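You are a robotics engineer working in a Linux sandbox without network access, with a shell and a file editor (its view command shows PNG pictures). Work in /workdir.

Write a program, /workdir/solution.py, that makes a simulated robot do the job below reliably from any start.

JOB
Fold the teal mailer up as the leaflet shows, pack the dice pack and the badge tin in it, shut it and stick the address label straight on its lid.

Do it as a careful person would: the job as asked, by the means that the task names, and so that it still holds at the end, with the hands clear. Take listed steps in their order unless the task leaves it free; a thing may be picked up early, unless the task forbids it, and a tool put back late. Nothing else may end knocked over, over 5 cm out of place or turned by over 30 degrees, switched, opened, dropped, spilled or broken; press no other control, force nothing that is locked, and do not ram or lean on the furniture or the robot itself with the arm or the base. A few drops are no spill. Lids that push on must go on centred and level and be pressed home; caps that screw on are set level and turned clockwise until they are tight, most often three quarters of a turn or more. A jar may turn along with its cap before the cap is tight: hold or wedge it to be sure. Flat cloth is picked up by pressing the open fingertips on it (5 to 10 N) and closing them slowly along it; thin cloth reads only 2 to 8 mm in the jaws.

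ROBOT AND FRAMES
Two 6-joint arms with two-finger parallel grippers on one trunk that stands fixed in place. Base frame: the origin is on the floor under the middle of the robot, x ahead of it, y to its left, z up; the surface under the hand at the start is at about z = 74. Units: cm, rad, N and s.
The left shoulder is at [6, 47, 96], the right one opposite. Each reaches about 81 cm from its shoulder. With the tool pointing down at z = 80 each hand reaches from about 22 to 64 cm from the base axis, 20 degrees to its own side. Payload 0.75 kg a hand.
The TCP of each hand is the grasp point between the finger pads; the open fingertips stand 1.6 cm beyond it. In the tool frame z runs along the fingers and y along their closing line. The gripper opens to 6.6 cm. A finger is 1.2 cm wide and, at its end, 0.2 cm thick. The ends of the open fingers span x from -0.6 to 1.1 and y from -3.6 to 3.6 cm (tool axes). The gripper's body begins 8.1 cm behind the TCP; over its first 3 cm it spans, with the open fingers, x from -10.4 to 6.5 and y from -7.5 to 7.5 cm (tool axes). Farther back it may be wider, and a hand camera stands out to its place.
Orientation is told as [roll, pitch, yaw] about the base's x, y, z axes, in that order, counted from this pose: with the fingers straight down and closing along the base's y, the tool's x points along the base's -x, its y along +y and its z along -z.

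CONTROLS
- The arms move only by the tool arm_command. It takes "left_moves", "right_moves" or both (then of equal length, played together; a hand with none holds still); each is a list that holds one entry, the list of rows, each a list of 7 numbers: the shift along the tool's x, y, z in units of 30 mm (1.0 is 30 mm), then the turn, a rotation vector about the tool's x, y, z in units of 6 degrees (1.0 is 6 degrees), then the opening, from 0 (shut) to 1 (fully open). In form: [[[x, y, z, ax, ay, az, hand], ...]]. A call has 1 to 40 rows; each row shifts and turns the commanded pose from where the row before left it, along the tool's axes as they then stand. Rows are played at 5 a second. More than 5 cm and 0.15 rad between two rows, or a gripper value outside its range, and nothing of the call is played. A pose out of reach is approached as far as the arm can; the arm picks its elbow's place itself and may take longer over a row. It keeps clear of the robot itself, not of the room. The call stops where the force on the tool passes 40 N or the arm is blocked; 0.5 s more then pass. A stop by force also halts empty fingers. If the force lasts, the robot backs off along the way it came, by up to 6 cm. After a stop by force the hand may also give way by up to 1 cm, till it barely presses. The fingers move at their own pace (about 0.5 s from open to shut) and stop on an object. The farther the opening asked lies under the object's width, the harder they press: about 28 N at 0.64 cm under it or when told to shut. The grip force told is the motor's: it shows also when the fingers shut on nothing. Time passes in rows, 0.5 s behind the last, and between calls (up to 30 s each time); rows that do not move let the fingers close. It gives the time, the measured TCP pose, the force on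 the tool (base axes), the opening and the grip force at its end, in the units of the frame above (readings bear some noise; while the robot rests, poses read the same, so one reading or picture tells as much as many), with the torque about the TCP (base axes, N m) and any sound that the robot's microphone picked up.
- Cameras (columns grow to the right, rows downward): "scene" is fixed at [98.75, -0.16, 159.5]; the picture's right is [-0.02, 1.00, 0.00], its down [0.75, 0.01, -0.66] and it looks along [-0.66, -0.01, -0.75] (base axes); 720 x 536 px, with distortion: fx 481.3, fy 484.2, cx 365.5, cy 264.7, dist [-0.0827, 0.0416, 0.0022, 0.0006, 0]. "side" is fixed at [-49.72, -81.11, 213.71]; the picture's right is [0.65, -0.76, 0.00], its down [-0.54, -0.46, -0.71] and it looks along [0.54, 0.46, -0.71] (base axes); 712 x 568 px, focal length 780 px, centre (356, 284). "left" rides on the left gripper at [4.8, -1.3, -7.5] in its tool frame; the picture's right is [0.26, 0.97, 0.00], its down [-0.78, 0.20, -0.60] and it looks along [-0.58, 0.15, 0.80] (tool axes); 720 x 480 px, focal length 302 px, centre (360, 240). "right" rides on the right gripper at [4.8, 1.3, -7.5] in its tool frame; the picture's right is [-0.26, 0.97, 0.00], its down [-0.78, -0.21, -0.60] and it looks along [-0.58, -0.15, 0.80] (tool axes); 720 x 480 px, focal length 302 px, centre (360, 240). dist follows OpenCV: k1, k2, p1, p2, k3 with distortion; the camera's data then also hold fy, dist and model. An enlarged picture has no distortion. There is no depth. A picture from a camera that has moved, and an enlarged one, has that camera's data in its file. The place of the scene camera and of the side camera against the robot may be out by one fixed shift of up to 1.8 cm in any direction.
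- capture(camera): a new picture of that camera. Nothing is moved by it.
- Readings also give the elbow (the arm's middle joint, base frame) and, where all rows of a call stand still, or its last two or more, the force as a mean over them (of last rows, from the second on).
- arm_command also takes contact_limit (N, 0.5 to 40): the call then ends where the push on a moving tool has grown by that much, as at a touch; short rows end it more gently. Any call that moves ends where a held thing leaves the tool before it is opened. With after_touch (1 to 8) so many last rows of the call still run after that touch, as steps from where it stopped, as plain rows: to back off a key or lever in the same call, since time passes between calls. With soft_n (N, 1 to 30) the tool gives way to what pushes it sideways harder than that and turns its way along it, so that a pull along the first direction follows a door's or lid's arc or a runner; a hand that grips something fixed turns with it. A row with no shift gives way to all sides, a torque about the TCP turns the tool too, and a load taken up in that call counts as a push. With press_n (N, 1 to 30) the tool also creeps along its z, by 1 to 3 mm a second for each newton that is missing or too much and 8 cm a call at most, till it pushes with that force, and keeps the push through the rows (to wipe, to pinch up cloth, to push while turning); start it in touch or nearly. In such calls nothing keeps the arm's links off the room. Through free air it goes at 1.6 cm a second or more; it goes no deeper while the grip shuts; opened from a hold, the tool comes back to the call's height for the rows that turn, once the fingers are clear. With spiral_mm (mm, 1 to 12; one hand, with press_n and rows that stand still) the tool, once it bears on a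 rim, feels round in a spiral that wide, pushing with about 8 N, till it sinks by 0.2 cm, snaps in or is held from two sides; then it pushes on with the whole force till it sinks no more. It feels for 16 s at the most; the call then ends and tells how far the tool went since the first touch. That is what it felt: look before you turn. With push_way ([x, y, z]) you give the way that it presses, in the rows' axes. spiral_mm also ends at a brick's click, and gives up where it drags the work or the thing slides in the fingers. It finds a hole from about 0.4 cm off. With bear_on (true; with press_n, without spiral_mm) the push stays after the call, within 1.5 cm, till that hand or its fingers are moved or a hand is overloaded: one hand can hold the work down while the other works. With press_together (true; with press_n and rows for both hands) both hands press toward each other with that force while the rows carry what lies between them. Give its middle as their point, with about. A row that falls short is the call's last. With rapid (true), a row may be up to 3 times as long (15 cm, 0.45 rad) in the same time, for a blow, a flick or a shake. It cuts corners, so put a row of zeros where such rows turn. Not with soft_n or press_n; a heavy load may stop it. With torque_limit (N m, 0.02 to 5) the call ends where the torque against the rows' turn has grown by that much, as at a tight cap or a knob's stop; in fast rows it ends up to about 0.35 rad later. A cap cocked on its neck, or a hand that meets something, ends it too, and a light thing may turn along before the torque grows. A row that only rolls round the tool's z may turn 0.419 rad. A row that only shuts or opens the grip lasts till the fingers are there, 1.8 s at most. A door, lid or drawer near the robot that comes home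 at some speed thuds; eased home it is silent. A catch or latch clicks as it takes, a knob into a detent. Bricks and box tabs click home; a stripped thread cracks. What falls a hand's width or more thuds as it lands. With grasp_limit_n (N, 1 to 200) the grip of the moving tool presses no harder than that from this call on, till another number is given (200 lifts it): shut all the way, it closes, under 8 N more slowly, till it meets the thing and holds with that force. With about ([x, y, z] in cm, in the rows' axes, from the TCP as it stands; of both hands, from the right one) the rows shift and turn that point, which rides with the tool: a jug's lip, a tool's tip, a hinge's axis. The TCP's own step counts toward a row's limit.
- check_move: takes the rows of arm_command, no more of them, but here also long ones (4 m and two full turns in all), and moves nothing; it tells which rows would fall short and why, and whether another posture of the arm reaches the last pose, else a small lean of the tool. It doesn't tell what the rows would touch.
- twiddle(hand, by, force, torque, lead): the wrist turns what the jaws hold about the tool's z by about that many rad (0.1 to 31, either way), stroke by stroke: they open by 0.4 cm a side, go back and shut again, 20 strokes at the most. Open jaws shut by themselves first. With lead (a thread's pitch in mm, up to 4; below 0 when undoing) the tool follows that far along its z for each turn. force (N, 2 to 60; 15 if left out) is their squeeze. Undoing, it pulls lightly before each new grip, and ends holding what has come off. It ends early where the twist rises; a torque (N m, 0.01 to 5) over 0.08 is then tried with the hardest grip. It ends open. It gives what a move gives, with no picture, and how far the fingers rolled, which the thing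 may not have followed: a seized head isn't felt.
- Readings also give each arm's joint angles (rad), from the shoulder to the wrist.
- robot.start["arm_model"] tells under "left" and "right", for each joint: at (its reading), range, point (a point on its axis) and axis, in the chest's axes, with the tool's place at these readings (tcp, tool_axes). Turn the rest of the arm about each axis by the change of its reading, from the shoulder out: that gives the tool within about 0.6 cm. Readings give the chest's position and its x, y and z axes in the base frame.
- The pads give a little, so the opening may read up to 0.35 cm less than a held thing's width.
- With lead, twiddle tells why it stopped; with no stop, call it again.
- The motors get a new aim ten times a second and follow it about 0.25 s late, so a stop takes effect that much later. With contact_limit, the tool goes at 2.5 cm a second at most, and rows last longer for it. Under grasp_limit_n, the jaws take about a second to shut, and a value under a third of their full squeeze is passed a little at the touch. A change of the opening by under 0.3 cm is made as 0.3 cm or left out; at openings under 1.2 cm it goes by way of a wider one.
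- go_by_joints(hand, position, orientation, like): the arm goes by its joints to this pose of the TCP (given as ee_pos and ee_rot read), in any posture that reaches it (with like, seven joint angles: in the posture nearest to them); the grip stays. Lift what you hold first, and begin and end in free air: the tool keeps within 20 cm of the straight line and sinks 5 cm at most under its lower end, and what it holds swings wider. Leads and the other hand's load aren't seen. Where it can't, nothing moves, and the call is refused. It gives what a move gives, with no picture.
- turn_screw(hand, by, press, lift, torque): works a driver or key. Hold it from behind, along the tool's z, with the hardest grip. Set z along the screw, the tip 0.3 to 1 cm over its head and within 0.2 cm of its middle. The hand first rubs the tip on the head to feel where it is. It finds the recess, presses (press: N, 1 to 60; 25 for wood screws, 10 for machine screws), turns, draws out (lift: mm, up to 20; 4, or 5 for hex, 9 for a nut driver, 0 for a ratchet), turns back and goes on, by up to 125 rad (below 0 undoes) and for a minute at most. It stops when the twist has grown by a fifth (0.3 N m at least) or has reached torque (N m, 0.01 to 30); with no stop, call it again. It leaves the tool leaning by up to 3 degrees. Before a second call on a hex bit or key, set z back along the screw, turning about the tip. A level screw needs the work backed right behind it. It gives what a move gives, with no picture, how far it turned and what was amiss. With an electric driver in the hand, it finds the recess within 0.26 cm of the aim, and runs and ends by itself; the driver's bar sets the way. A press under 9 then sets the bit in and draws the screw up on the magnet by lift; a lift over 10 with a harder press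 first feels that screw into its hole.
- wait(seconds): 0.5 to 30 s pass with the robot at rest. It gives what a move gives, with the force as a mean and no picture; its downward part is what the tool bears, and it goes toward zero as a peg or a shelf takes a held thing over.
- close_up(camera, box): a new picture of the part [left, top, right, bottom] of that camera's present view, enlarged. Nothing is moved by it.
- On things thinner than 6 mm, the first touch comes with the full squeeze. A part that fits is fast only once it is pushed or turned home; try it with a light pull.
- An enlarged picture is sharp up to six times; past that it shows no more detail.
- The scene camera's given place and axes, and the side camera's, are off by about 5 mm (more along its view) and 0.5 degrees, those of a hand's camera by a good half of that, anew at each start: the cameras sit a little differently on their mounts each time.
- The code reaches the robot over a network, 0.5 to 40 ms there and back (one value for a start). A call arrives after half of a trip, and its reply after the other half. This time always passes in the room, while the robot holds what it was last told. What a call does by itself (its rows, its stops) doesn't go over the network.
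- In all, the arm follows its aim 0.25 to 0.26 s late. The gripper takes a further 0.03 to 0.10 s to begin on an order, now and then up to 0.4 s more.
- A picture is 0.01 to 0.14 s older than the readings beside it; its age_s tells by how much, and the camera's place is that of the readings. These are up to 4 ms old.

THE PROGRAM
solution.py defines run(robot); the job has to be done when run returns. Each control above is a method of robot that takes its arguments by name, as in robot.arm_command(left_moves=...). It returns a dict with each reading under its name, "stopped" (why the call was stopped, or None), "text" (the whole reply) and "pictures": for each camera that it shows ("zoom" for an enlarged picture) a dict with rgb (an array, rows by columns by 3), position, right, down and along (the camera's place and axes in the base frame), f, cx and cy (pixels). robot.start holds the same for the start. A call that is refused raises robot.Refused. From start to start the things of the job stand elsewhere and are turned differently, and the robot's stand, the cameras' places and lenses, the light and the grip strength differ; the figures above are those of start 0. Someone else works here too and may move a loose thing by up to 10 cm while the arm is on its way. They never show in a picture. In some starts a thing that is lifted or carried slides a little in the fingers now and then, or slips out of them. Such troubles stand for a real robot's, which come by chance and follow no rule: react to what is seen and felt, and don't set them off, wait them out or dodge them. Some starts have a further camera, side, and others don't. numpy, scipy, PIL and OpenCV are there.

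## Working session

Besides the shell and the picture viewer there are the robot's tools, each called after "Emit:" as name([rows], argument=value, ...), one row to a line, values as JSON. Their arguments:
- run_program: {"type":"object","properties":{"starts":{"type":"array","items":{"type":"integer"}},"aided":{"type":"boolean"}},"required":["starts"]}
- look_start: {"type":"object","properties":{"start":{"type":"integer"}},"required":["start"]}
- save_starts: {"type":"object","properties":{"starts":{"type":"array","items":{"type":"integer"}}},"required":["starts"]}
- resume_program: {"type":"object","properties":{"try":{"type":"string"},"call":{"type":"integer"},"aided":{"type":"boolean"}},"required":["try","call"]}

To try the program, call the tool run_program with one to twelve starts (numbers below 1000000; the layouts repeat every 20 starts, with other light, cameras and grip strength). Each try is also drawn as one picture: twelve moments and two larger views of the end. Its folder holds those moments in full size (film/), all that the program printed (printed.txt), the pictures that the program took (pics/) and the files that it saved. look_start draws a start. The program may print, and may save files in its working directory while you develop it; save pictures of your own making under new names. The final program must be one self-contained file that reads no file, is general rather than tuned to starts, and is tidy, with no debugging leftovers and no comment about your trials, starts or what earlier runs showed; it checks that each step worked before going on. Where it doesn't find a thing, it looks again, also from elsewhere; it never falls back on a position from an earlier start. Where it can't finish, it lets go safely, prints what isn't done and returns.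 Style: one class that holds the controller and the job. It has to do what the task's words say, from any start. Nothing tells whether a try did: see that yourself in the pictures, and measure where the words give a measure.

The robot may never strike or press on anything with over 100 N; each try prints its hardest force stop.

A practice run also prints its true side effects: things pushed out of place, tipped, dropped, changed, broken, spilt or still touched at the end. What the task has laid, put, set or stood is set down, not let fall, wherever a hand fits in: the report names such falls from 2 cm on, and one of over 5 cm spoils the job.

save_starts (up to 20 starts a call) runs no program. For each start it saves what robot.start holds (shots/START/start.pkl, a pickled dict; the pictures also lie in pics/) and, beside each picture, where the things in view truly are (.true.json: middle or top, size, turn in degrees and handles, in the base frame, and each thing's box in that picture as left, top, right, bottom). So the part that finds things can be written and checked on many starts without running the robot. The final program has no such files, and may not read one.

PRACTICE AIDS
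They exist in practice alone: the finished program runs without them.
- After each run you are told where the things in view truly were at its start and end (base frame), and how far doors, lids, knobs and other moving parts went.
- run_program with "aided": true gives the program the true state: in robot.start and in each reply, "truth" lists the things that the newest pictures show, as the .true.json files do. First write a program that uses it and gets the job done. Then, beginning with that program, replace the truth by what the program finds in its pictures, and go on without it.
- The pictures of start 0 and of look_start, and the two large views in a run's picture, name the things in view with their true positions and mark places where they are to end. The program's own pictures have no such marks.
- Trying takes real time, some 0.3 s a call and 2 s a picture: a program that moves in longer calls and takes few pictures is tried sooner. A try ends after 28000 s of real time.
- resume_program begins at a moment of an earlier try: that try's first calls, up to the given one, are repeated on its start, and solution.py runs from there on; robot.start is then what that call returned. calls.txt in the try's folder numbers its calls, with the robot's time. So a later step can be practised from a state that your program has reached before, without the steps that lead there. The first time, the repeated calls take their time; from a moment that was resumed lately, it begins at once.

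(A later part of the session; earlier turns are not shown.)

```bash
cd /workdir && cat src/b_motion.py
```

```text
class MailerPacker:
    """The controller of both arms and the job."""

    def __init__(self, robot):
        self.robot, self.reading = robot, robot.start
        self.box = vec(30, 0, SQUARE)
        self.folds = dict.fromkeys(NAMES[1:], 0.)
        self.places, self.sightings, self.locked, self.clicked = {}, [], set(), False
        self.outlook = LOW_OUTLOOK
        self.cal = {side: CAL_MEAN.copy() for side in HANDS}
        self.sense = {side: np.zeros(6) for side in HANDS}
        self.finger = dict.fromkeys(HANDS, 0)
        self.sent, self.aim, self.push, self.jaw = {}, {}, {}, {}
        for side in HANDS:
            self.take_over(side)

    # Moving

    def call(self, name, **arguments):
        try:
            reply = getattr(self.robot, name)(**arguments)
        except self.robot.Refused as refusal:
            raise RuntimeError(f'{name} was refused: {refusal}') from None
        if 'left_ee_pos' in reply:
            self.reading = reply
        self.clicked |= 'click' in reply['text']
        return reply

    def wait(self, seconds):
        self.call('wait', seconds=seconds)

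    def width(self, side):
        return self.reading[HANDS[side] + '_width']

    def joints(self, side):
        return np.delete(self.reading[HANDS[side] + '_joint angles'], 2)

    def take_over(self, side):
        """Carries on from where the arm now is."""
        R = Rotation.from_euler('xyz', self.reading[HANDS[side] + '_ee_rot']).as_matrix() @ DOWN
        self.sent[side] = vec(*self.reading[HANDS[side] + '_ee_pos']), R
        self.aim[side], self.push[side] = self.joints(side), np.zeros(3)
        self.jaw[side] = float(np.clip(self.width(side) / SPAN, 0, 1))

    def true_pose(self, side, q, cal):
        tcp, R = arm_chain(side, q + cal[:6])[:2]
        return tcp + cal[6:9], R

    def tool(self, side, q):
        """TCP and tool axes in the mailer's frame."""
        tcp, R = self.true_pose(side, q, self.cal[side])
        origin, B = box_frame(self.box)
        return B.T @ (tcp - origin), B.T @ R

    def tip(self, side):
        """Where the leading fingertip has got to."""
        tcp, R = self.tool(side, self.joints(side))
        return tcp + R @ fingertip(self.width(side) / SPAN, self.finger[side])

    def goal(self, side):
        """Where the leading fingertip was sent, and the tool's axes there."""
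        tcp, R = self.tool(side, self.aim[side])
        return tcp + R @ fingertip(self.jaw[side], self.finger[side]), R

    def solve(self, side, tcp, R):
        """Joint angles for a pose in the mailer's frame; at the end of its reach the tool leans a little."""
        origin, B = box_frame(self.box)
        tip, R = origin + B @ (tcp + R @ TIP) - self.cal[side][6:9], B @ R
        for _ in range(40):
            q = arm_joints(side, tip - R @ TIP, R)
            if q is not None and q[2] > .52:
                q = q - self.cal[side][:6]
                if ((Q_LOW + .02 < q) & (q < Q_HIGH - .02)).all():
                    return q
                break
            R = turn(unit(np.cross(R[:, 2], tip - SHOULDERS[side])) * .007) @ R
        raise RuntimeError(f'the {HANDS[side]} hand cannot reach {np.round(tcp, 1)}')

    def trace(self, side, keys, pace):
        """Straight steps through the waypoints: joints, opening, push and the finger that pushes."""
        tcp, R = self.tool(side, self.aim[side])
        jaw, push, finger, steps = self.jaw[side], self.push[side], self.finger[side], []
        for waypoint in keys:
            finger = waypoint.get('finger', finger)
            at = tcp + R @ fingertip(jaw, finger)
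            shift = waypoint.get('at', at) - at
            spin = turn_vector(R.T @ waypoint.get('R', R))
            opens, grows = waypoint.get('jaw', jaw) - jaw, waypoint.get('push', push) - push
            count = int(np.ceil(max(np.linalg.norm(shift) / pace, np.linalg.norm(spin) / .1,
                                    np.linalg.norm(grows * [1, 1, .4]) / 2.5, waypoint['rows'])))
            for _ in range(count):
                at, R, jaw, push = at + shift / count, R @ turn(spin / count), jaw + opens / count, push + grows / count
                tcp = at - R @ fingertip(jaw, finger)
                steps.append((self.solve(side, tcp, R), jaw, push.round(6), finger))
        return steps

    def lead(self, side, steps):
        """The poses to command, so that sag, friction and the push leave the soft joints on their steps."""
        poses = []
        for q, jaw, push, finger in steps:
            self.sense[side] = np.clip(self.sense[side] + (q - self.aim[side]) / .002, -1, 1)
            self.aim[side], self.jaw[side], self.push[side], self.finger[side] = q, jaw, push, finger
            tcp, R, axes, places = arm_chain(side, q + self.cal[side][:6])
            load = np.cross(axes, tcp + R @ fingertip(jaw, finger) - places) @ box_frame(self.box)[1] @ push / 100
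            weight = gravity_torque(side, q)
            friction = (FRICTION + LOAD_FRICTION * np.abs(weight)) * self.sense[side]
            poses.append((*arm_chain(side, q - SAG * weight + friction + load / STIFFNESS)[:2], jaw))
        return poses

    def jump(self, side, tcp, R, like):
        """Commands a pose outright, so that the commanded pose is known again."""
        self.call('go_by_joints', hand=HANDS[side], position=tcp.tolist(), like=np.insert(like, 2, 0).tolist(),
                  orientation=Rotation.from_matrix(R @ DOWN).as_euler('xyz').tolist())
        self.sent[side] = tcp, R

    def send(self, poses):
        """Commands equally many poses of one hand or both; returns those that a harmless stop left over."""
        rows, aims = {side: [] for side in poses}, []
        for i, ends in enumerate(zip(*poses.values())):
            legs = {side: (*self.sent[side], *end) for side, end in zip(poses, ends)}
            count = int(np.ceil(max(max(np.linalg.norm(to - at) / 4.8, np.linalg.norm(turn_vector(R.T @ Q)) / .14, 1)
                                    for at, R, to, Q, _ in legs.values())))
            aims += [i] * count
            for side, (at, R, to, Q, jaw) in legs.items():
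                spin = turn_vector(R.T @ Q) / count
                rows[side] += [np.r_[(to - at) @ R @ turn(spin * j) / count / 3, np.degrees(spin) / 6,
                                     np.clip(jaw, 0, 1)].tolist() for j in range(count)]
                self.sent[side] = to, Q
        for first in range(0, len(aims), 40):
            reply = self.call('arm_command', **{HANDS[side] + '_moves': [rows[side][first:first + 40]] for side in rows})
            let_go = re.search(r'row (\d+) \((\w+) hand\): the held thing left', reply['stopped'] or '')
            if let_go and self.jaw[RIGHT if let_go[2] == 'right' else LEFT] > .1:
                i = aims[min(first + int(let_go[1]), len(aims) - 1)]
                rest = {side: poses[side][i:] if side in poses else [(*self.sent[side], self.jaw[side])] * (aims[-1] + 1 - i)
                        for side in HANDS}
                for side in HANDS:
                    self.jump(side, *rest[side][0][:2], self.joints(side))
                return rest
            if reply['stopped'] or 'out of reach' in reply['text']:
                raise RuntimeError(f"the arm stopped: {reply['stopped'] or 'out of reach'}")

    def play(self, steps):
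        """Plays the steps of one hand or both; raises where the arms did not follow."""
        count = max(map(len, steps.values()))
        poses = {side: self.lead(side, path + path[-1:] * (count - len(path))) for side, path in steps.items()}
        for _ in range(count + 2):
            poses = poses and self.send(poses)
        if any(np.abs(self.joints(side) - self.aim[side]).max() > .8 for side in steps):
            raise RuntimeError('an arm took another posture')

    def move(self, keys, pace=2.5):
        self.play({side: self.trace(side, waypoints, pace) for side, waypoints in keys.items()})

    def go(self, side, *keys, pace=2.5):
        self.move({side: keys}, pace)

    def swing(self, goals):
        """Takes the hands through free air, joint by joint, to one waypoint each."""
        steps = {}
        for side, goal in goals.items():
            jaw, finger = goal.get('jaw', self.jaw[side]), goal.get('finger', 0)
            q = self.solve(side, goal['at'] - goal['R'] @ fingertip(jaw, finger), goal['R'])
            count = int(np.abs(q - self.aim[side]).max() / .07) + 1
            steps[side] = [(q, jaw, np.zeros(3), finger) for q in np.linspace(self.aim[side], q, count + 1)[1:]]
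        self.play(steps)

    def squared(self):
        """Turns directions meant for a mailer that lies square to the robot into the mailer's frame."""
        return turn([0, 0, SQUARE - self.box[2]])

    def in_box(self, place):
        """Middle and axes, in the mailer's frame, of a place (x, y, turn) on the table."""
        origin, B = box_frame(self.box)
        at, R = box_frame(place)
        return B.T @ (at - origin), B.T @ R

    def holds(self, side):
        return self.push[side].any()

    def stand_by(self, *sides):
        """Brings the hands to the place from which they look at the mailer."""
        Q = self.squared()
        (x, y, z), by = self.outlook
        self.swing({side: key(Q @ vec(side * x, y, z), Q @ lean(side, by, 3), 1) for side in sides})

    def leave(self, side, *keys):
        """Takes a hand's push off and leads it away through the waypoints."""
        self.go(side, key(push=0, rows=2), *keys)
        self.stand_by(side)

    def park(self):
        for side in HANDS:
            tcp = vec(32, -26 * side, 101)
            self.jump(side, tcp, DOWN, arm_joints(side, tcp, DOWN))
            self.take_over(side)
            self.sent[side] = tcp, DOWN

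    def withdraw(self):
        """After trouble: opens both hands, draws them back along their fingers and parks them."""
        for side, hand in HANDS.items():
            self.take_over(side)
            at, R = self.sent[side]
            jaw = min(1, self.jaw[side] + .2)
            clear = np.clip(TABLE + 26 - (at - R[:, 2] * 6)[2], 0, 12)
            rows = [[0, 0, 0, 0, 0, 0, jaw]] * 4 + [[0, 0, -.4, 0, 0, 0, jaw]] * 5
            rows += [[*map(float, R[2] * clear / 15), 0, 0, 0, jaw]] * 5
            self.call('arm_command', **{hand + '_moves': [rows]})
        self.park()
```

```bash
cd /workdir && cat src/c_vision.py
```

```text
    # Seeing

    def lens(self, side, cal):
        """Place and axes of a hand's camera in its tool frame."""
        axes = np.array([[-.256 * side, .9667, 0], [-.775, -.205 * side, -.597], [-.577, -.153 * side, .802]]).T
        return vec(4.81, 1.28 * side, -7.53) + cal[9:12], turn(cal[12:15]) @ Rotation.from_matrix(axes).as_matrix()

    def camera(self, side, q, cal):
        tcp, R = self.true_pose(side, q, cal)
        eye, axes = self.lens(side, cal)
        return tcp + R @ eye, R @ axes

    def look(self, side):
        """A picture of one hand's camera, with where it is teal and where the dark robot hides the view."""
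        rgb = self.call('capture', camera=HANDS[side])['pictures'][HANDS[side]]['rgb']
        return self.make_view(side, self.joints(side), rgb)

    def make_view(self, side, q, rgb):
        image = cv2.GaussianBlur(rgb.astype(np.float32), (0, 0), .6)
        cyan = (image[..., 1] + image[..., 2]) / 2
        tealness = (cyan - image[..., 0]) / (cyan + 12)
        dark = ((image.max(2) < 115) & (tealness < .25) & (tealness > -.3)).astype(np.uint8)
        dark = cv2.morphologyEx(dark, cv2.MORPH_OPEN, np.ones((11, 11)))
        dark[[0, -1]] = dark[:, [0, -1]] = 1
        eye, axes = self.camera(side, q, self.cal[side])
        return dict(side=side, q=q, eye=eye, axes=axes, image=image, teal=np.clip((tealness - .12) / .3, 0, 1),
                    hidden=cv2.dilate(dark, np.ones((7, 7))).astype(np.float32))

    def card_frames(self, pose, folds):
        origin, B = box_frame(pose)
        turns, shifts = panel_frames(folds)
        return B @ turns, origin + shifts @ B.T

    def card_depths(self, view, pixels, turns, shifts):
        """For each pixel and panel, how far off the panel lies there; endless where it is missed."""
        eyes = np.einsum('pji,pj->pi', turns, view['eye'] - shifts)
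        ways = (rays(pixels, view['axes']) @ turns).transpose(1, 0, 2)
        far = (CARD / 2 - eyes[:, 2]) / (ways[..., 2] + 1e-9)
        return np.where((panel_at(eyes + ways * far[..., None]) == np.arange(len(NAMES))) & (far > 0), far, np.inf)

    def card_edges(self, view, pose, folds, reach):
        """Seeks the card's edges that should show in a view, reach cm around where the model has them.

        Returns the edge points in the flat blank, their panels, the pixels found with their normals,
        and for each point whether it was found.
        """
        turns, shifts = self.card_frames(pose, folds)
        eye, axes = view['eye'], view['axes']
        eyes = np.einsum('pji,pj->pi', turns, eye - shifts)
        flat = RIM + UP * CARD * (eyes[RIM_PANEL, 2:] > CARD / 2)
        R = turns[RIM_PANEL]
        points = np.einsum('nij,nj->ni', R, flat) + shifts[RIM_PANEL]
        outward = np.einsum('nij,nj->ni', R, RIM_NORMAL)
        pixels, depth = project(points, eye, axes)
        normals = across(pixels, project(points + np.cross(R[:, :, 2], outward) * .05, eye, axes)[0])
        normals *= np.sign(((project(points + outward * .05, eye, axes)[0] - pixels) * normals).sum(1))[:, None]
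        to_eye = (eye - points) / np.linalg.norm(eye - points, axis=1)[:, None]

        def other_card(pixels):
            depths = self.card_depths(view, pixels, turns, shifts)
            return np.where(np.arange(len(NAMES)) != RIM_PANEL[:, None], depths, np.inf).min(1)

        cut_shows = RIM_CUT & (CARD * FOCAL / depth * (outward * to_eye).sum(1) > 2)
        beyond = np.where(RIM_CUT, 3, .45 * FOCAL / depth)[:, None]
        shows = (other_card(pixels) > depth - .4) & (cut_shows | np.isinf(other_card(pixels + beyond * normals)))
        shows &= RIM_CUT | np.isinf(self.card_depths(view, pixels + beyond * normals, turns, shifts).min(1))
        shows &= (depth > 4) & (np.abs((R[:, :, 2] * to_eye).sum(1)) > .2) & (sample(view['hidden'], pixels, 1.) < .1)
        shows &= ~np.isin(RIM_PANEL, [NAMES.index(name) for name in self.locked if 'ear' in name or 'inner' in name])
        found, fall = find_edges(view['teal'], pixels[shows], normals[shows], reach * FOCAL / depth[shows], view['hidden'])
        return flat[shows], RIM_PANEL[shows], found, normals[shows], fall > .35

    def misfit(self, edges, frames, eye, axes):
        """How far the found edges lie from the model's, in cm."""
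        flat, panel, found, normals, seen = edges
        pixels, depth = project(np.einsum('nij,nj->ni', frames[0][panel], flat) + frames[1][panel], eye, axes)
        return (((pixels - found) * normals).sum(1) * depth / FOCAL)[seen]

    def fit_card(self, views, pose, folds, free, reaches=(1.5, 1.5, .9, .5, .3, .2)):
        """Fits the mailer's pose and the free creases to the views: the pose, the folds and what was found."""
        start = x = np.r_[pose, [folds[name] for name in free]]
        spread = np.r_[2, 2, .1, [15.] * len(free)]

        def state(x):
            return x[:3], {**folds, **dict(zip(free, x[3:]))}

        for reach in reaches:
            edges = [self.card_edges(view, *state(x), reach) for view in views]

            def residuals(x):
                frames = self.card_frames(*state(x))
                misfits = [self.misfit(e, frames, view['eye'], view['axes']) for e, view in zip(edges, views)]
                return np.r_[soften(np.concatenate(misfits), reach / 3) * 4, (x - start) / spread]

            x = least_squares(residuals, x, x_scale=spread, max_nfev=8).x
        return *state(x), np.concatenate([e[4] for e in edges])

    def outline_error(self, views, pose, folds):
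        """The share of the teal, the leaflet's apart, on which the views and the model disagree."""
        frames, wrong, teal = self.card_frames(pose, folds), 0, 1
        for view in views:
            pixels = GRID[sample(view['hidden'], GRID) < .1]
            covered = np.isfinite(self.card_depths(view, pixels, *frames).min(1))
            ways = rays(pixels, view['axes'])
            ahead = view['eye'] + ways * (LEAFLET[0] - view['eye'][0]) / np.maximum(ways[:, :1], 1e-3)
            seen = (sample(view['teal'], pixels) > .5) & (covered | (np.abs(ahead - LEAFLET) > (1, 25, 17)).any(1))
            wrong += (covered != seen).sum()
            teal += seen.sum()
        return wrong / teal

    def search_card(self, views):
        """The mailer's rough pose, wherever it may lie."""
        def error(pose):
            return self.outline_error(views, pose, self.folds)

        starts = [self.box + [x, y, a] for x in (-7, 0, 7) for y in (-8, 0, 8) for a in (-.5, 0, .5)]
        ends = []
        for pose in sorted(starts, key=error)[:3]:
            for step in (3, 3, 3, 2, 2, 1, 1, .5, .5):
                for axis in np.diag([1, 1, .05]) * step:
                    pose = min((pose, pose - axis, pose + axis), key=error)
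            ends.append(pose)
        return min(ends, key=error)

    def scan_folds(self, views, scan):
        """The folds that fit the views best, with the creases in scan tried over their ranges (from, to)."""
        moved = []
        for i, name in enumerate(NAMES[1:], 1):
            if name in scan or NAMES.index(PANELS[name][0]) in moved:
                moved.append(i)

        def score(folds):
            edges = [self.card_edges(view, self.box, folds, .25) for view in views]
            found = sum((np.where(e[4], 1, -1.5) * np.isin(e[1], moved)).sum() for e in edges)
            return found - 300 * self.outline_error(views, self.box, folds)

        ends = []
        for folds in (self.folds, {**self.folds, **{name: low for name, (low, _) in scan.items()}})[:len(scan)]:
            for name, (low, high) in scan.items():
                folds = max(({**folds, name: float(angle)} for angle in range(low, high + 1, 4)), key=score)
            ends.append(folds)
        return max(ends, key=score, default=self.folds)

    def survey(self, scan=None):
        """Looks with both hands and updates the mailer's pose and its creases.

        The creases in scan are sought over their whole range (from, to), the others near where they were.
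        """
        views = [self.look(side) for side in HANDS]
        scan = scan or {}
        free = [name for name, angle in self.folds.items() if name in scan or abs(angle) > 5 and name not in self.locked]
        for lost in (False, True):
            if lost:
                self.box = self.search_card(views)
            self.box = self.fit_card(views, self.box, self.folds, [], (1.5, 1.5, .8, .4))[0]
            self.folds = self.scan_folds(views, scan)
            self.box, self.folds, found = self.fit_card(views, self.box, self.folds, free, (.8, .5, .3, .2))
            if found.sum() > 40 and found.mean() > .6 and self.outline_error(views, self.box, self.folds) < .5:
                return
        raise RuntimeError('the mailer does not look as expected')

    def free_edges(self, view, pose):
        """The flat blank's edges in a view whose camera is not well known yet."""
        view = dict(view)
        frames = self.card_frames(pose, self.folds)
        for reach in (2.5, 2.5, 1.8, 1.2, .7, .45, .3, .2):
            edges = self.card_edges(view, pose, self.folds, reach)

            def residuals(x):
                misfit = self.misfit(edges, frames, view['eye'] + x[:3], turn(x[3:]) @ view['axes'])
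                return np.r_[soften(misfit, reach / 5) * 16, x[:3] * .3, x[3:] * 3]

            x = least_squares(residuals, np.zeros(6), x_scale=[1] * 3 + [.05] * 3, max_nfev=8).x
            view['eye'], view['axes'] = view['eye'] + x[:3], turn(x[3:]) @ view['axes']
        return self.card_edges(view, pose, self.folds, .2)

    def finger_edges(self, view, reach):
        """The outline of the open fingers, which ties the camera to the fingertips."""
        lens = self.lens(view['side'], self.cal[view['side']])
        pixels = project(FINGER_RIM, *lens)[0]
        normals = across(pixels, project(FINGER_RIM + FINGER_WAY * .01, *lens)[0])
        found, fall = find_edges(view['image'].max(2), pixels, normals, np.full(len(pixels), reach), 0 * view['hidden'])
        return found, normals * (fall > 20)[:, None]

    def fit_arms(self, sightings):
        """Fits both arms' calibration and the blank's pose in each set of views; tells how well they agree."""
        spread = np.r_[CAL_SPREAD, CAL_SPREAD, [5, 5, .2] * len(sightings)]
        poses = np.concatenate([pose for pose, _ in sightings])
        x, mean = np.r_[self.cal[LEFT], self.cal[RIGHT], poses], np.r_[CAL_MEAN, CAL_MEAN, poses]
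        for reach in (16, 8, 3):
            fingers = [[self.finger_edges(view, reach) for view in views] for _, views in sightings]

            def residuals(x):
                cal, misfits = {LEFT: x[:15], RIGHT: x[15:30]}, []
                for (_, views), outlines, pose in zip(sightings, fingers, x[30:].reshape(-1, 3)):
                    frames = self.card_frames(pose, self.folds)
                    for view, (found, normals) in zip(views, outlines):
                        side = view['side']
                        misfits.append(self.misfit(view['edges'], frames, *self.camera(side, view['q'], cal[side])) * 15)
                        misfits.append(((project(FINGER_RIM, *self.lens(side, cal[side]))[0] - found) * normals).sum(1))
                return np.r_[soften(np.concatenate(misfits), reach / 3) * .3, (x - mean) / spread]

            fit = least_squares(residuals, x, x_scale=spread, max_nfev=15)
            x = fit.x
            self.cal, self.box = {LEFT: x[:15], RIGHT: x[15:30]}, x[-3:]
        return (np.abs(fit.fun) < .3).mean()

    def calibrate(self, outlooks):
        """Looks at the flat blank from several sides and calibrates the arms on it."""
        views = []
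        middle, axes = self.in_box((self.box[0], self.box[1] / 2, SQUARE))
        for (x, y, z), by, azimuth, roll in outlooks:
            self.swing({side: key(middle + axes @ vec(side * x, y, z), axes @ tilt(side, by, azimuth, roll), 1)
                        for side in HANDS})
            views += [self.look(side) for side in HANDS]
        pose = self.search_card(views[:6])
        for view in views:
            view['edges'] = self.free_edges(view, pose)
        before, sightings = self.cal, self.sightings + [(pose, views)]
        if sum(view['edges'][4].sum() for view in views) < 300 or self.fit_arms(sightings) < .7:
            self.cal, self.box = before, pose
            raise RuntimeError('the pictures of the flat mailer do not agree')
        self.sightings = sightings
        self.stand_by(*HANDS)

    def find_thing(self, view, name, floor):
        """Fits a thing's outline to the blobs of its colour: how much of it is met, and its place."""
        eye, axes, shape = view['eye'], view['axes'], SHAPES[name] + UP * floor
        best, height = (0, None), TABLE + shape[:, 2].max()
        extent = cv2.contourArea(cv2.convexHull(shape[:, :2].astype(np.float32)))
        for mask in colour_masks(view['image'], name):
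            mask = cv2.morphologyEx(mask.astype(np.uint8), cv2.MORPH_CLOSE, np.ones((3, 3)))
            for contour in cv2.findContours(mask, cv2.RETR_EXTERNAL, cv2.CHAIN_APPROX_NONE)[0]:
                pixels = contour[::max(1, len(contour) // 120), 0].astype(float)
                ways = rays(pixels, axes)
                if len(pixels) < 40 or ways[:, 2].max() > -.2:
                    continue
                flat = (eye + ways * ((height - eye[2]) / ways[:, 2:]))[:, :2].astype(np.float32)
                middle, _, angle = cv2.minAreaRect(flat)
                if not (.25 < cv2.contourArea(cv2.convexHull(flat)) / extent < 2.5 and 15 < middle[0] < 78):
                    continue

                def misfit(place):
                    origin, B = box_frame(place)
                    corners, depth = project(origin + shape @ B.T, eye, axes)
                    corners = corners[cv2.convexHull(corners.astype(np.float32), returnPoints=False)[:, 0]]
                    normals = -across(corners, np.roll(corners, -1, 0))
                    outside = (pixels @ normals.T - (corners * normals).sum(1)).max(1) + .5
                    return outside * depth.mean() / FOCAL, cv2.arcLength(corners.astype(np.float32), True)

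                for quarter in (0,) if name == TIN else (0, 90):
                    start = place = vec(*middle, np.radians(angle + quarter))
                    for scale in (.4, .12):
                        place = least_squares(lambda x: np.r_[soften(misfit(x)[0], scale), (x - start) * .05],
                                              place, x_scale=[1, 1, .3], max_nfev=10).x
                    off, around = misfit(place)
                    met = np.exp(-(off / .25) ** 2).mean() * min(1, cv2.arcLength(contour, True) / around)
                    if met > best[0]:
                        best = met, place
        return best
```

```bash
cd /workdir && sed -n 1,345p src/d_job.py
```

```text
    # Working the card

    def insist(self, step, done, scan=None, tries=4):
        """Repeats a step until it has worked, looking at the mailer after each go."""
        for _ in range(tries):
            if done():
                return
            try:
                step()
                self.survey(scan)
            except RuntimeError as trouble:
                print('Trying again:', trouble)
                self.withdraw()
                self.box = self.search_card([self.look(side) for side in HANDS])
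                self.stand_by(*HANDS)
                self.survey(scan)
        if not done():
            raise RuntimeError('the card does not stay as it should')

    def lay(self, place, step):
        """Brings the mailer square to a place, with more leeway after each go."""
        leeway = iter(np.linspace(1, 2.5, 6))
        self.insist(step, lambda: np.linalg.norm((self.box - (*place, SQUARE)) * (.75, .75, 13)) < next(leeway), tries=5)

    def way_to(self, place, pace):
        """Shifts and turns, in the mailer's frame, that take it square to a place."""
        shift, spin = self.in_box((*place, SQUARE))[0], SQUARE - self.box[2]
        count = int(max(2, np.linalg.norm(shift) / pace, abs(spin) / .06))
        return [(shift * u, turn(UP * spin * u)) for u in np.arange(1, count + 1) / count]

    def drag(self, place, x, y):
        """Slides the mailer under two fingertips that press on its flat side walls."""
        self.swing({side: key((side * x, y, 8), self.squared() @ lean(side, 12, -7), 0) for side in HANDS})
        self.move({side: [key((side * x, y, 1.5)), key((side * x, y, .35), rows=2), key(push=-9 * UP)] for side in HANDS})
        spots = {side: vec(*self.tip(side)[:2], .35) for side in HANDS}
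        self.move({side: [key(shift + Q @ spots[side]) for shift, Q in self.way_to(place, .8)] for side in HANDS})
        self.box = vec(*place, SQUARE)
        for _ in range(4):
            lags = {side: (spots[side] - self.tip(side)) * [1, 1, 0] for side in HANDS}
            if max(map(np.linalg.norm, lags.values())) < .4:
                break
            self.move({side: [key(push=self.push[side] + 1.5 * lags[side], rows=2)] for side in HANDS})
        self.move({side: [key(push=-9 * UP, rows=2), key(push=0), key(spots[side] + UP * 1.2, rows=2),
                          key(spots[side] + [side * 2, -1, 8])] for side in HANDS})
        self.stand_by(*HANDS)

    def pin(self, x, y, R, force):
        """The right hand's fingertips hold flat card down on the table."""
        self.swing({RIGHT: key((x, y, 8), R, 0)})
        self.go(RIGHT, key((x, y, 1.3)), key((x, y, .32), rows=3), key(push=-force * UP))

    def unpin(self):
        at = self.goal(RIGHT)[0]
        self.go(RIGHT, key(push=-4 * UP, rows=2), key(push=0), key(at + UP, rows=2), key(at + UP * 8))

    def pry(self, side, hinge, y, length, top, force, rows):
        """Pushes a fingertip against a flat flap's cut edge and carries the edge up by friction."""
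        R, way = lean(side, 18), inward(side, 1, 0)
        edge = vec(side * (hinge + length), y, 0)
        self.swing({side: key(edge - way * 1.5 + UP * 7, R, .7, finger=lower(R))})
        self.go(side, key(edge - way + UP * .7), key(edge - way * .6, push=-2 * UP, rows=2),
                key(edge - way * .1, push=way * force - 2 * UP, rows=2), key(push=way * force - 8 * UP, rows=2))
        arc = [key(edge + way * length - (length + .1) * (way * np.cos(a) - UP * np.sin(a)),
                   push=force * (way * np.cos(a) - UP * np.sin(a))) for a in np.radians(np.linspace(0, top, rows + 1)[1:])]
        height = length * np.sin(np.radians(top))
        self.go(side, key(push=way * force - UP, rows=2), *arc, key(), key(edge - way * .5 + UP * height, push=0),
                key(edge - way * 1.5 + UP * 5), pace=5)

    def scoop(self, edge, at, R):
        """The left hand slides a finger under a raised flap and pinches it."""
        way = unit(R[:, 2] * [1, 1, 0])
        under = vec(*edge, 0) + way * 1.5
        self.swing({LEFT: key(under - way * 3.5 + UP * 6, R, .4, finger=lower(R))})
        self.go(LEFT, key(under - way * 3.3 + UP), key(under - way * 3 + UP * .45, rows=2), key(under + UP * .45, rows=5),
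                key(under + UP), key(at - UP * .2, rows=3), key(at, jaw=0, rows=5), key(rows=3, finger=0))
        if self.width(LEFT) > .08:
            return True
        self.leave(LEFT, key(jaw=.4), key(at - R[:, 2] * 6))
        return False

    def raise_back(self):
        """Takes the lid by its left wing and pulls the back wall up and over by it."""
        def wing(back, fold):
            return flap_grip({'back': back, 'left wing': fold}, 'left wing', -11.4, 18, -18)

        self.pin(4, 16, lean(RIGHT, 35), 18)
        self.pry(LEFT, 8.22, 17.6, 4.92, top=42, force=5.5, rows=4)
        pinched = self.scoop((-13.1, 18.5), *wing(0, 40))
        self.unpin()
        if not pinched:
            return self.stand_by(RIGHT)
        self.pin(17, 0, lean(RIGHT, 22), 16)
        self.go(LEFT, *[key(*wing(back, np.interp(back, [0, 60], [40, 8]))) for back in np.linspace(0, 136, 26)[1:]])
        self.wait(5)
        self.go(LEFT, *[key(*wing(*folds)) for folds in ((127, 4), (118, 0), (109, -12), (100, -22), (92, -22), (85, -5))])
        at, R = wing(85, -5)
        self.leave(LEFT, key(jaw=.5, rows=4), key(at - R[:, 2] * 6), key(at - R[:, 2] * 8 + [0, -8, 0]))
        self.unpin()
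        self.stand_by(RIGHT)

    def squash(self, end, x, r):
        """Presses a wall slowly far past upright, so that its crease sets square."""
        way = on_wall(end, x, 151, r)[1]
        self.go(LEFT, key(on_wall(end, x, 151, r)[0], push=way * 7, rows=10))
        for force in np.minimum(7 + .7 * np.arange(1, 13), 13):
            _, y, z = self.tip(LEFT)
            angle = np.degrees(np.arctan2(z - CARD / 2, end * y - 5.4)) + 2
            if angle > 157:
                break
            self.go(LEFT, key(on_wall(end, x, max(151, angle + 3), r)[0], push=way * force, rows=5))
        self.wait(1)

    def set_back(self):
        """Reaches behind the raised lid and presses the back wall over."""
        def wall(angle, r=5, force=0, rows=1):
            at, way = on_wall(1, -4, angle, r)
            return key(at, push=way * force, rows=rows)

        self.pin(17, 0, lean(RIGHT, 22), 16)
        self.go(LEFT, key((-21, -2, 17), lean(LEFT, 40, -8), 0), key((-19, 15, 16)), key((-7, 16, 17), lean(LEFT, 28, -8)),
                key((-4, 4, 14)), wall(115, 9), wall(128, 6, 1.5), wall(135, 5, 2.5, 3), wall(142, 5, 4, 3))
        self.squash(1, -4, 5)
        self.go(LEFT, wall(140), wall(125, 7), key((-4, 5, 14)), key((-7, 14, 17)), key((-19, 14, 16), lean(LEFT, 40, -8)),
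                key((-21, -2, 17)))
        self.unpin()
        self.stand_by(*HANDS)
        self.folds.update({'back': 94, 'left back ear': -38, 'right back ear': -38})

    def raise_front(self):
        """Takes the front wall by its left ear and bends it until its edge stays off the table."""
        def ear(front):
            folds = {'front': front, 'left front ear': np.interp(front, [0, 50], [40, 30])}
            return flap_grip(folds, 'left front ear', -12.3, -8.6, 6)

        self.pin(3, -3.6, tilt(RIGHT, 40, 0, -110), 16)
        self.pry(LEFT, 9, -8, 4.9, top=45, force=3, rows=5)
        if self.scoop((-13.9, -8.7), *ear(0)):
            self.go(LEFT, *[key(*ear(front)) for front in (*range(5, 46, 5), 40, 30)])
            at, R = ear(30)
            self.leave(LEFT, key(jaw=.4, rows=4), key(at - R[:, 2] * 5))
        self.unpin()
        self.stand_by(RIGHT)

    def set_front(self):
        """Ploughs the front wall up from below and presses it over."""
        def wall(angle, r=5.2, force=0, rows=1):
            at, way = on_wall(-1, 5, angle, r)
            return key(at, push=way * force, rows=rows)

        first = max(8, self.folds['front'] - 15)
        start = on_wall(-1, 5, 0, 7.4)[0]
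        self.pin(12, -1.5, tilt(RIGHT, 42, -5, -100), 16)
        self.swing({LEFT: key((-8, -13, 10), tilt(LEFT, 15, 60, 30), 0)})
        self.go(LEFT, key(start + UP * 7, tilt(LEFT, 34, 58, 30)), key(start + UP * .55), wall(first, 5.3),
                *[wall(a, force=np.interp(a, [15, 45], [.5, 2.2])) for a in range(15, 136, 8) if a > first], wall(142, 5.2, 4, 4))
        self.squash(-1, 5, 5.2)
        self.go(LEFT, *[wall(angle) for angle in range(143, 70, -12)], wall(60, 7), key((-8, -10, 10)))
        self.unpin()
        self.stand_by(*HANDS)
        self.folds.update({'front': 92, 'left front ear': -31, 'right front ear': -31})

    def pinch(self, side, at, R, jaw, force):
        """Comes down over a standing panel's edge, pinches it and bears down on it."""
        self.go(side, key(at - R[:, 2] * 5.5, R, jaw, finger=0), key(at, rows=4), key(jaw=0, rows=4), key(rows=2),
                key(push=-force * UP, rows=3))
        if not .08 < self.width(side) < 1.3:
            raise RuntimeError(f'the {HANDS[side]} hand missed the card')

    def unpinch(self, side, *keys):
        at, R = self.goal(side)
        self.leave(side, key(jaw=.5, rows=3), key(at - R[:, 2] * 6), *keys)

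    def steady(self, side):
        """The other hand holds the mailer for work on one side: by the front wall, or by the finished left wall."""
        if side == LEFT and not self.holds(RIGHT):
            self.swing({RIGHT: key((9, -5.4, 12), lean(RIGHT, 18, 0, 90), .55)})
            self.pinch(RIGHT, vec(6, -5.4, 3.6), lean(RIGHT, 18, 0, 90), .55, 10)
        if side == RIGHT and not self.holds(LEFT):
            self.swing({LEFT: key((-9, -5, 12), lean(LEFT, 0, 30), .45)})
            self.pinch(LEFT, vec(-9, -1, 3.8), lean(LEFT, 0, 30), .45, 10)

    def carry(self, place):
        """The left hand slides the mailer by its finished left wall."""
        self.steady(RIGHT)
        at, R = self.goal(LEFT)
        self.go(LEFT, key(push=-UP), *[key(shift + Q @ at, Q @ R) for shift, Q in self.way_to(place, 1.2)],
                key(push=-10 * UP, rows=2))
        self.box = vec(*place, SQUARE)

    def fold_ear(self, side, end):
        """A fingertip takes one ear round, well past square."""
        name = f"{HANDS[side]} {'front' if end < 0 else 'back'} ear"
        folds = {**self.folds, 'front': 90} if side == LEFT else self.folds

        def ear(angle, off=.5, force=0):
            height = np.interp(angle, [90, 152], [1.9, 1.4])
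            at, Q = on_panel({**folds, name: angle}, name, side * 12.3, end * (5.25 + height), -off)
            azimuth = np.interp(angle, [-10, 70], [8, -5] if end < 0 else [-10, 15])
            return key(at, tilt(side, 48, azimuth, 15 * (end < 0)), push=Q[:, 2] * force)

        first = self.folds[name]
        start = ear(min(first, 0), 1.3)
        self.swing({side: key((side * 19, start['at'][1] * .6, 8), start['R'], 0)})
        self.go(side, key(start['at'] + [side * 3, end * .6, 5]), key(start['at'] + [0, end * .6, 3]), start,
                *[ear(angle, force=np.interp(angle, [0, 25], [0, .8])) for angle in np.linspace(0, 158, 14)])
        self.wait(3)
        self.go(side, *[ear(angle) for angle in np.linspace(158, 75, 5)[1:]], key(ear(75, 6)['at'] + UP * 3))
        self.folds[name] = 90

    def fold_ears(self, side):
        self.steady(side)
        for end, wall in ((-1, 'front'), (1, 'back')):
            if self.folds[f'{HANDS[side]} {wall} ear'] < 75:
                self.fold_ear(side, end)
        self.stand_by(side)

    def take_side(self, side, last):
        """Runs the open fingers along a side wall's faces and raises it to an angle."""
        angle = self.folds[HANDS[side] + ' outer wall']
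        if angle < 25:
            R = lean(side, 50)
            self.swing({side: key(beside(side, 24.5, 7), R, .9, finger=lower(R))})
            keys = [key(beside(side, 23.5, 1.5)), key(beside(side, 21, 1), rows=3),
                    key(beside(side, 19.5, 1.3), push=inward(side, .3, .3), rows=2),
                    key(beside(side, 17.3, 2.2), jaw=.7, push=inward(side, .6, .8), rows=3)]
        else:
            R = lean(side, min(50, 88 - angle))
            self.swing({side: key(on_side(side, angle, 15), R, .9)})
            keys = [key(on_side(side, angle, 7), rows=5), key(on_side(side, angle, 6.3), jaw=.4, finger=lower(lean(side, 50)))]
        for to, by, back, jaw in ((33, 50, 0, .4), (55, 32, 0, .3), (72, 15, 15, .3), (89, -3, 25, .3)):
            if angle < to <= last:
                push = inward(side, np.cos(np.radians(by)), np.sin(np.radians(by)))
                keys.append(key(on_side(side, to, 6.2), lean(side, by, back), jaw, 3, push))
        self.go(side, *keys)

    def pry_side(self, side):
        self.steady(side)
        self.pry(side, 9.33, 0, 12.24, top=48, force=3, rows=9)
        self.stand_by(side)

    def raise_side(self, side):
        self.steady(side)
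        self.take_side(side, 89)
        self.wait(2)
        self.leave(side, key(on_side(side, 72, 6.5), lean(side, 15, 15)), key(on_side(side, 55, 7.5), lean(side, 32), .6),
                   key(on_side(side, 48, 15)))
        self.folds[HANDS[side] + ' outer wall'] = 50

    def crease_side(self, side):
        """Clamps the inner wall right above the wall's top strip and bends the strip's outer crease."""
        self.steady(side)
        self.take_side(side, 72)
        self.go(side, key(on_side(side, 78, 6.15), lean(side, 5, 22), .3, 3, 0),
                key(on_side(side, 80, 6.15), jaw=0, rows=4, finger=0), key(rows=3),
                *[key(on_side(side, angle, 6.15), lean(side, by, 23), rows=4) for angle, by in ((68, -10), (58, -25), (50, -40))])
        self.wait(2)
        self.leave(side, key(R=lean(side, -12, 23)), key(jaw=.4, rows=3), key((side * 12.3, -3, 13), lean(side, 0, 22)))
        self.folds.update({HANDS[side] + ' outer wall': 50, HANDS[side] + ' wall top': 42})

    def roll_side(self, side):
        """One finger curls the inner wall down inside; a low squeeze and a push send its tabs into the slots."""
        self.steady(side)
        R = lean(side, 20, 16)
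        self.swing({side: key(beside(side, 15, 14), R, 1, finger=-lower(R))})
        curl = ((11, 9.8, 20, 16, 1, .5, 0), (8, 9, 18, 20, 1, .8, -.3), (6, 7.5, 16, 23, 1, .5, -.8), (4.8, 5.8, 14, 25, 1, 0, -1.5),
                (4.6, 3.8, 12, 26, .95, -.7, -2), (5.3, 2.2, 8, 26, .78, -1.5, -1.5), (6.5, 1.5, 3, 26, .55, -1, 0))
        self.go(side, key(beside(side, 14.5, 10)), *[key(beside(side, x, z), lean(side, by, back), jaw, 3, inward(side, *push))
                                                    for x, z, by, back, jaw, *push in curl], key(rows=2))
        self.go(side, key(beside(side, 8.6, 1.5), lean(side, 0, 26), .36, 3, 0, finger=0), key(rows=2),
                key(beside(side, 9, 1.5), jaw=0, rows=5), key(rows=5))
        closed = self.width(side) < 1.2
        if closed:
            self.go(side, key(beside(side, 9, 1.2), push=-8 * UP, rows=6), key(rows=2),
                    key(beside(side, 9, 1), push=-14 * UP, rows=6), key(rows=2))
        self.go(side, key(self.tip(side), push=0, rows=3), key(jaw=.4, rows=3), key((side * 9, -4, 8.5)))
        if closed:
            self.go(side, key(beside(side, 8.8, 8.5), lean(side, 0, 22, 72), 0), key(beside(side, 8.8, 6.9), rows=3),
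                    key(beside(side, 8.8, 6.35), rows=3), key(beside(side, 8.8, 6.2), push=-17 * UP, rows=12))
            self.wait(4)
            self.folds.update({f'{HANDS[side]} {name}': 90 for name in ('outer wall', 'wall top', 'inner wall')})
        self.leave(side, key((side * 9, -3, 10)))

    def pinch_tuck(self, side):
        """One hand takes the raised lid by its tuck flap."""
        at, R = tuck_grip(side, self.folds['lid'], self.folds['tuck'])
        before = at - R[:, 2] * 6
        self.swing({side: key(before + [side * 16, -7, 0], R, .8)})
        self.go(side, key(before + [side * 8, -2.4, .5]))
        self.pinch(side, at, R, .8, 6)

    def fold_wing(self, side):
        name = HANDS[side] + ' wing'

        def wing(angle, off=.5, r=3.5, force=0):
            at, Q = on_panel({'back': 89, name: angle}, name, side * (8.22 + r), 16.6, -off)
            return key(at, tilt(side, 55, np.interp(angle, [60, 160], [10, 30]), 15), push=Q[:, 2] * force)

        self.pinch_tuck(-side)
        self.swing({side: key((side * 19, 3, 13), tilt(side, 55, 10, 15), 0)})
        self.go(side, wing(-20, 2, 7), wing(-10, 1.3),
                *[wing(angle, force=np.interp(angle, [0, 20], [0, 1.6])) for angle in np.linspace(0, 168, 18)])
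        self.wait(4)
        self.leave(side, *[wing(angle) for angle in np.linspace(168, 80, 5)[1:]], key(wing(80, 7)['at'] + UP * 2))
        self.unpinch(-side, key((-side * 17, -2, 23)))
        self.folds[name] = 99

    def press_strip(self):
        """The right hand's fingertips hold the mailer down by the top of its right wall."""
        R = lean(RIGHT, 42)
        self.swing({RIGHT: key((16, -1, 12), R, 0)})
        self.go(RIGHT, key((9.6, 0, 8), finger=lower(R)), key((9.05, 0, 6.9), rows=2), key((9.05, 0, 6.22), rows=3),
                key(push=-9 * UP, rows=4))

    def crease_tuck(self):
        """Bends the tuck flap square; it springs half way back."""
        self.press_strip()
        self.pinch_tuck(LEFT)
        self.go(LEFT, *[key(*tuck_grip(LEFT, *folds))
                        for folds in np.linspace((self.folds['lid'], self.folds['tuck']), (-8, 88), 12)])
        self.wait(3)
        self.go(LEFT, key(*tuck_grip(LEFT, -6, 70), push=0), key(*tuck_grip(LEFT, -4, 50)))
        self.unpinch(LEFT, key((-16, -4, 22)))
        self.leave(RIGHT, key((13, 0, 11)))
        self.folds.update({'lid': 1, 'tuck': 45})

    def shut_lid(self):
        """Two fingertips astride the tuck's crease curl it in, lead it behind the front wall and press the lid home."""
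        def faces(lid, tuck, r):
            folds = {'back': 89, 'lid': lid + 1, 'tuck': tuck}
            return on_panel(folds, 'lid', -2.5, 21.73 - r, 0)[0], on_panel(folds, 'tuck', -2.5, 21.73 + r, 0)[0]

        def hand(back):
            return lean(LEFT, 6, back, -90)

        def astride(lid, tuck, r):
            on_lid, on_tuck = faces(lid, tuck, r)
            span = on_lid - on_tuck
            R = hand(np.degrees(np.arctan2(span[2], span[1])))
            return key((on_lid + on_tuck) / 2, R, np.linalg.norm(span) / SPAN, 3, 3 * R[:, 2], finger=0)

        near = -np.sign(hand(0)[1, 1])
        first, back = self.folds['lid'] + self.folds['back'] - 90, min(self.folds['lid'], 30)
        lids, tucks = np.linspace(first + 1, min(first + 9, 45), 4), np.linspace(self.folds['tuck'], 112, 4)
        above = faces(first, tucks[0], 3)[1] + [0, .3, 4]
        self.press_strip()
```

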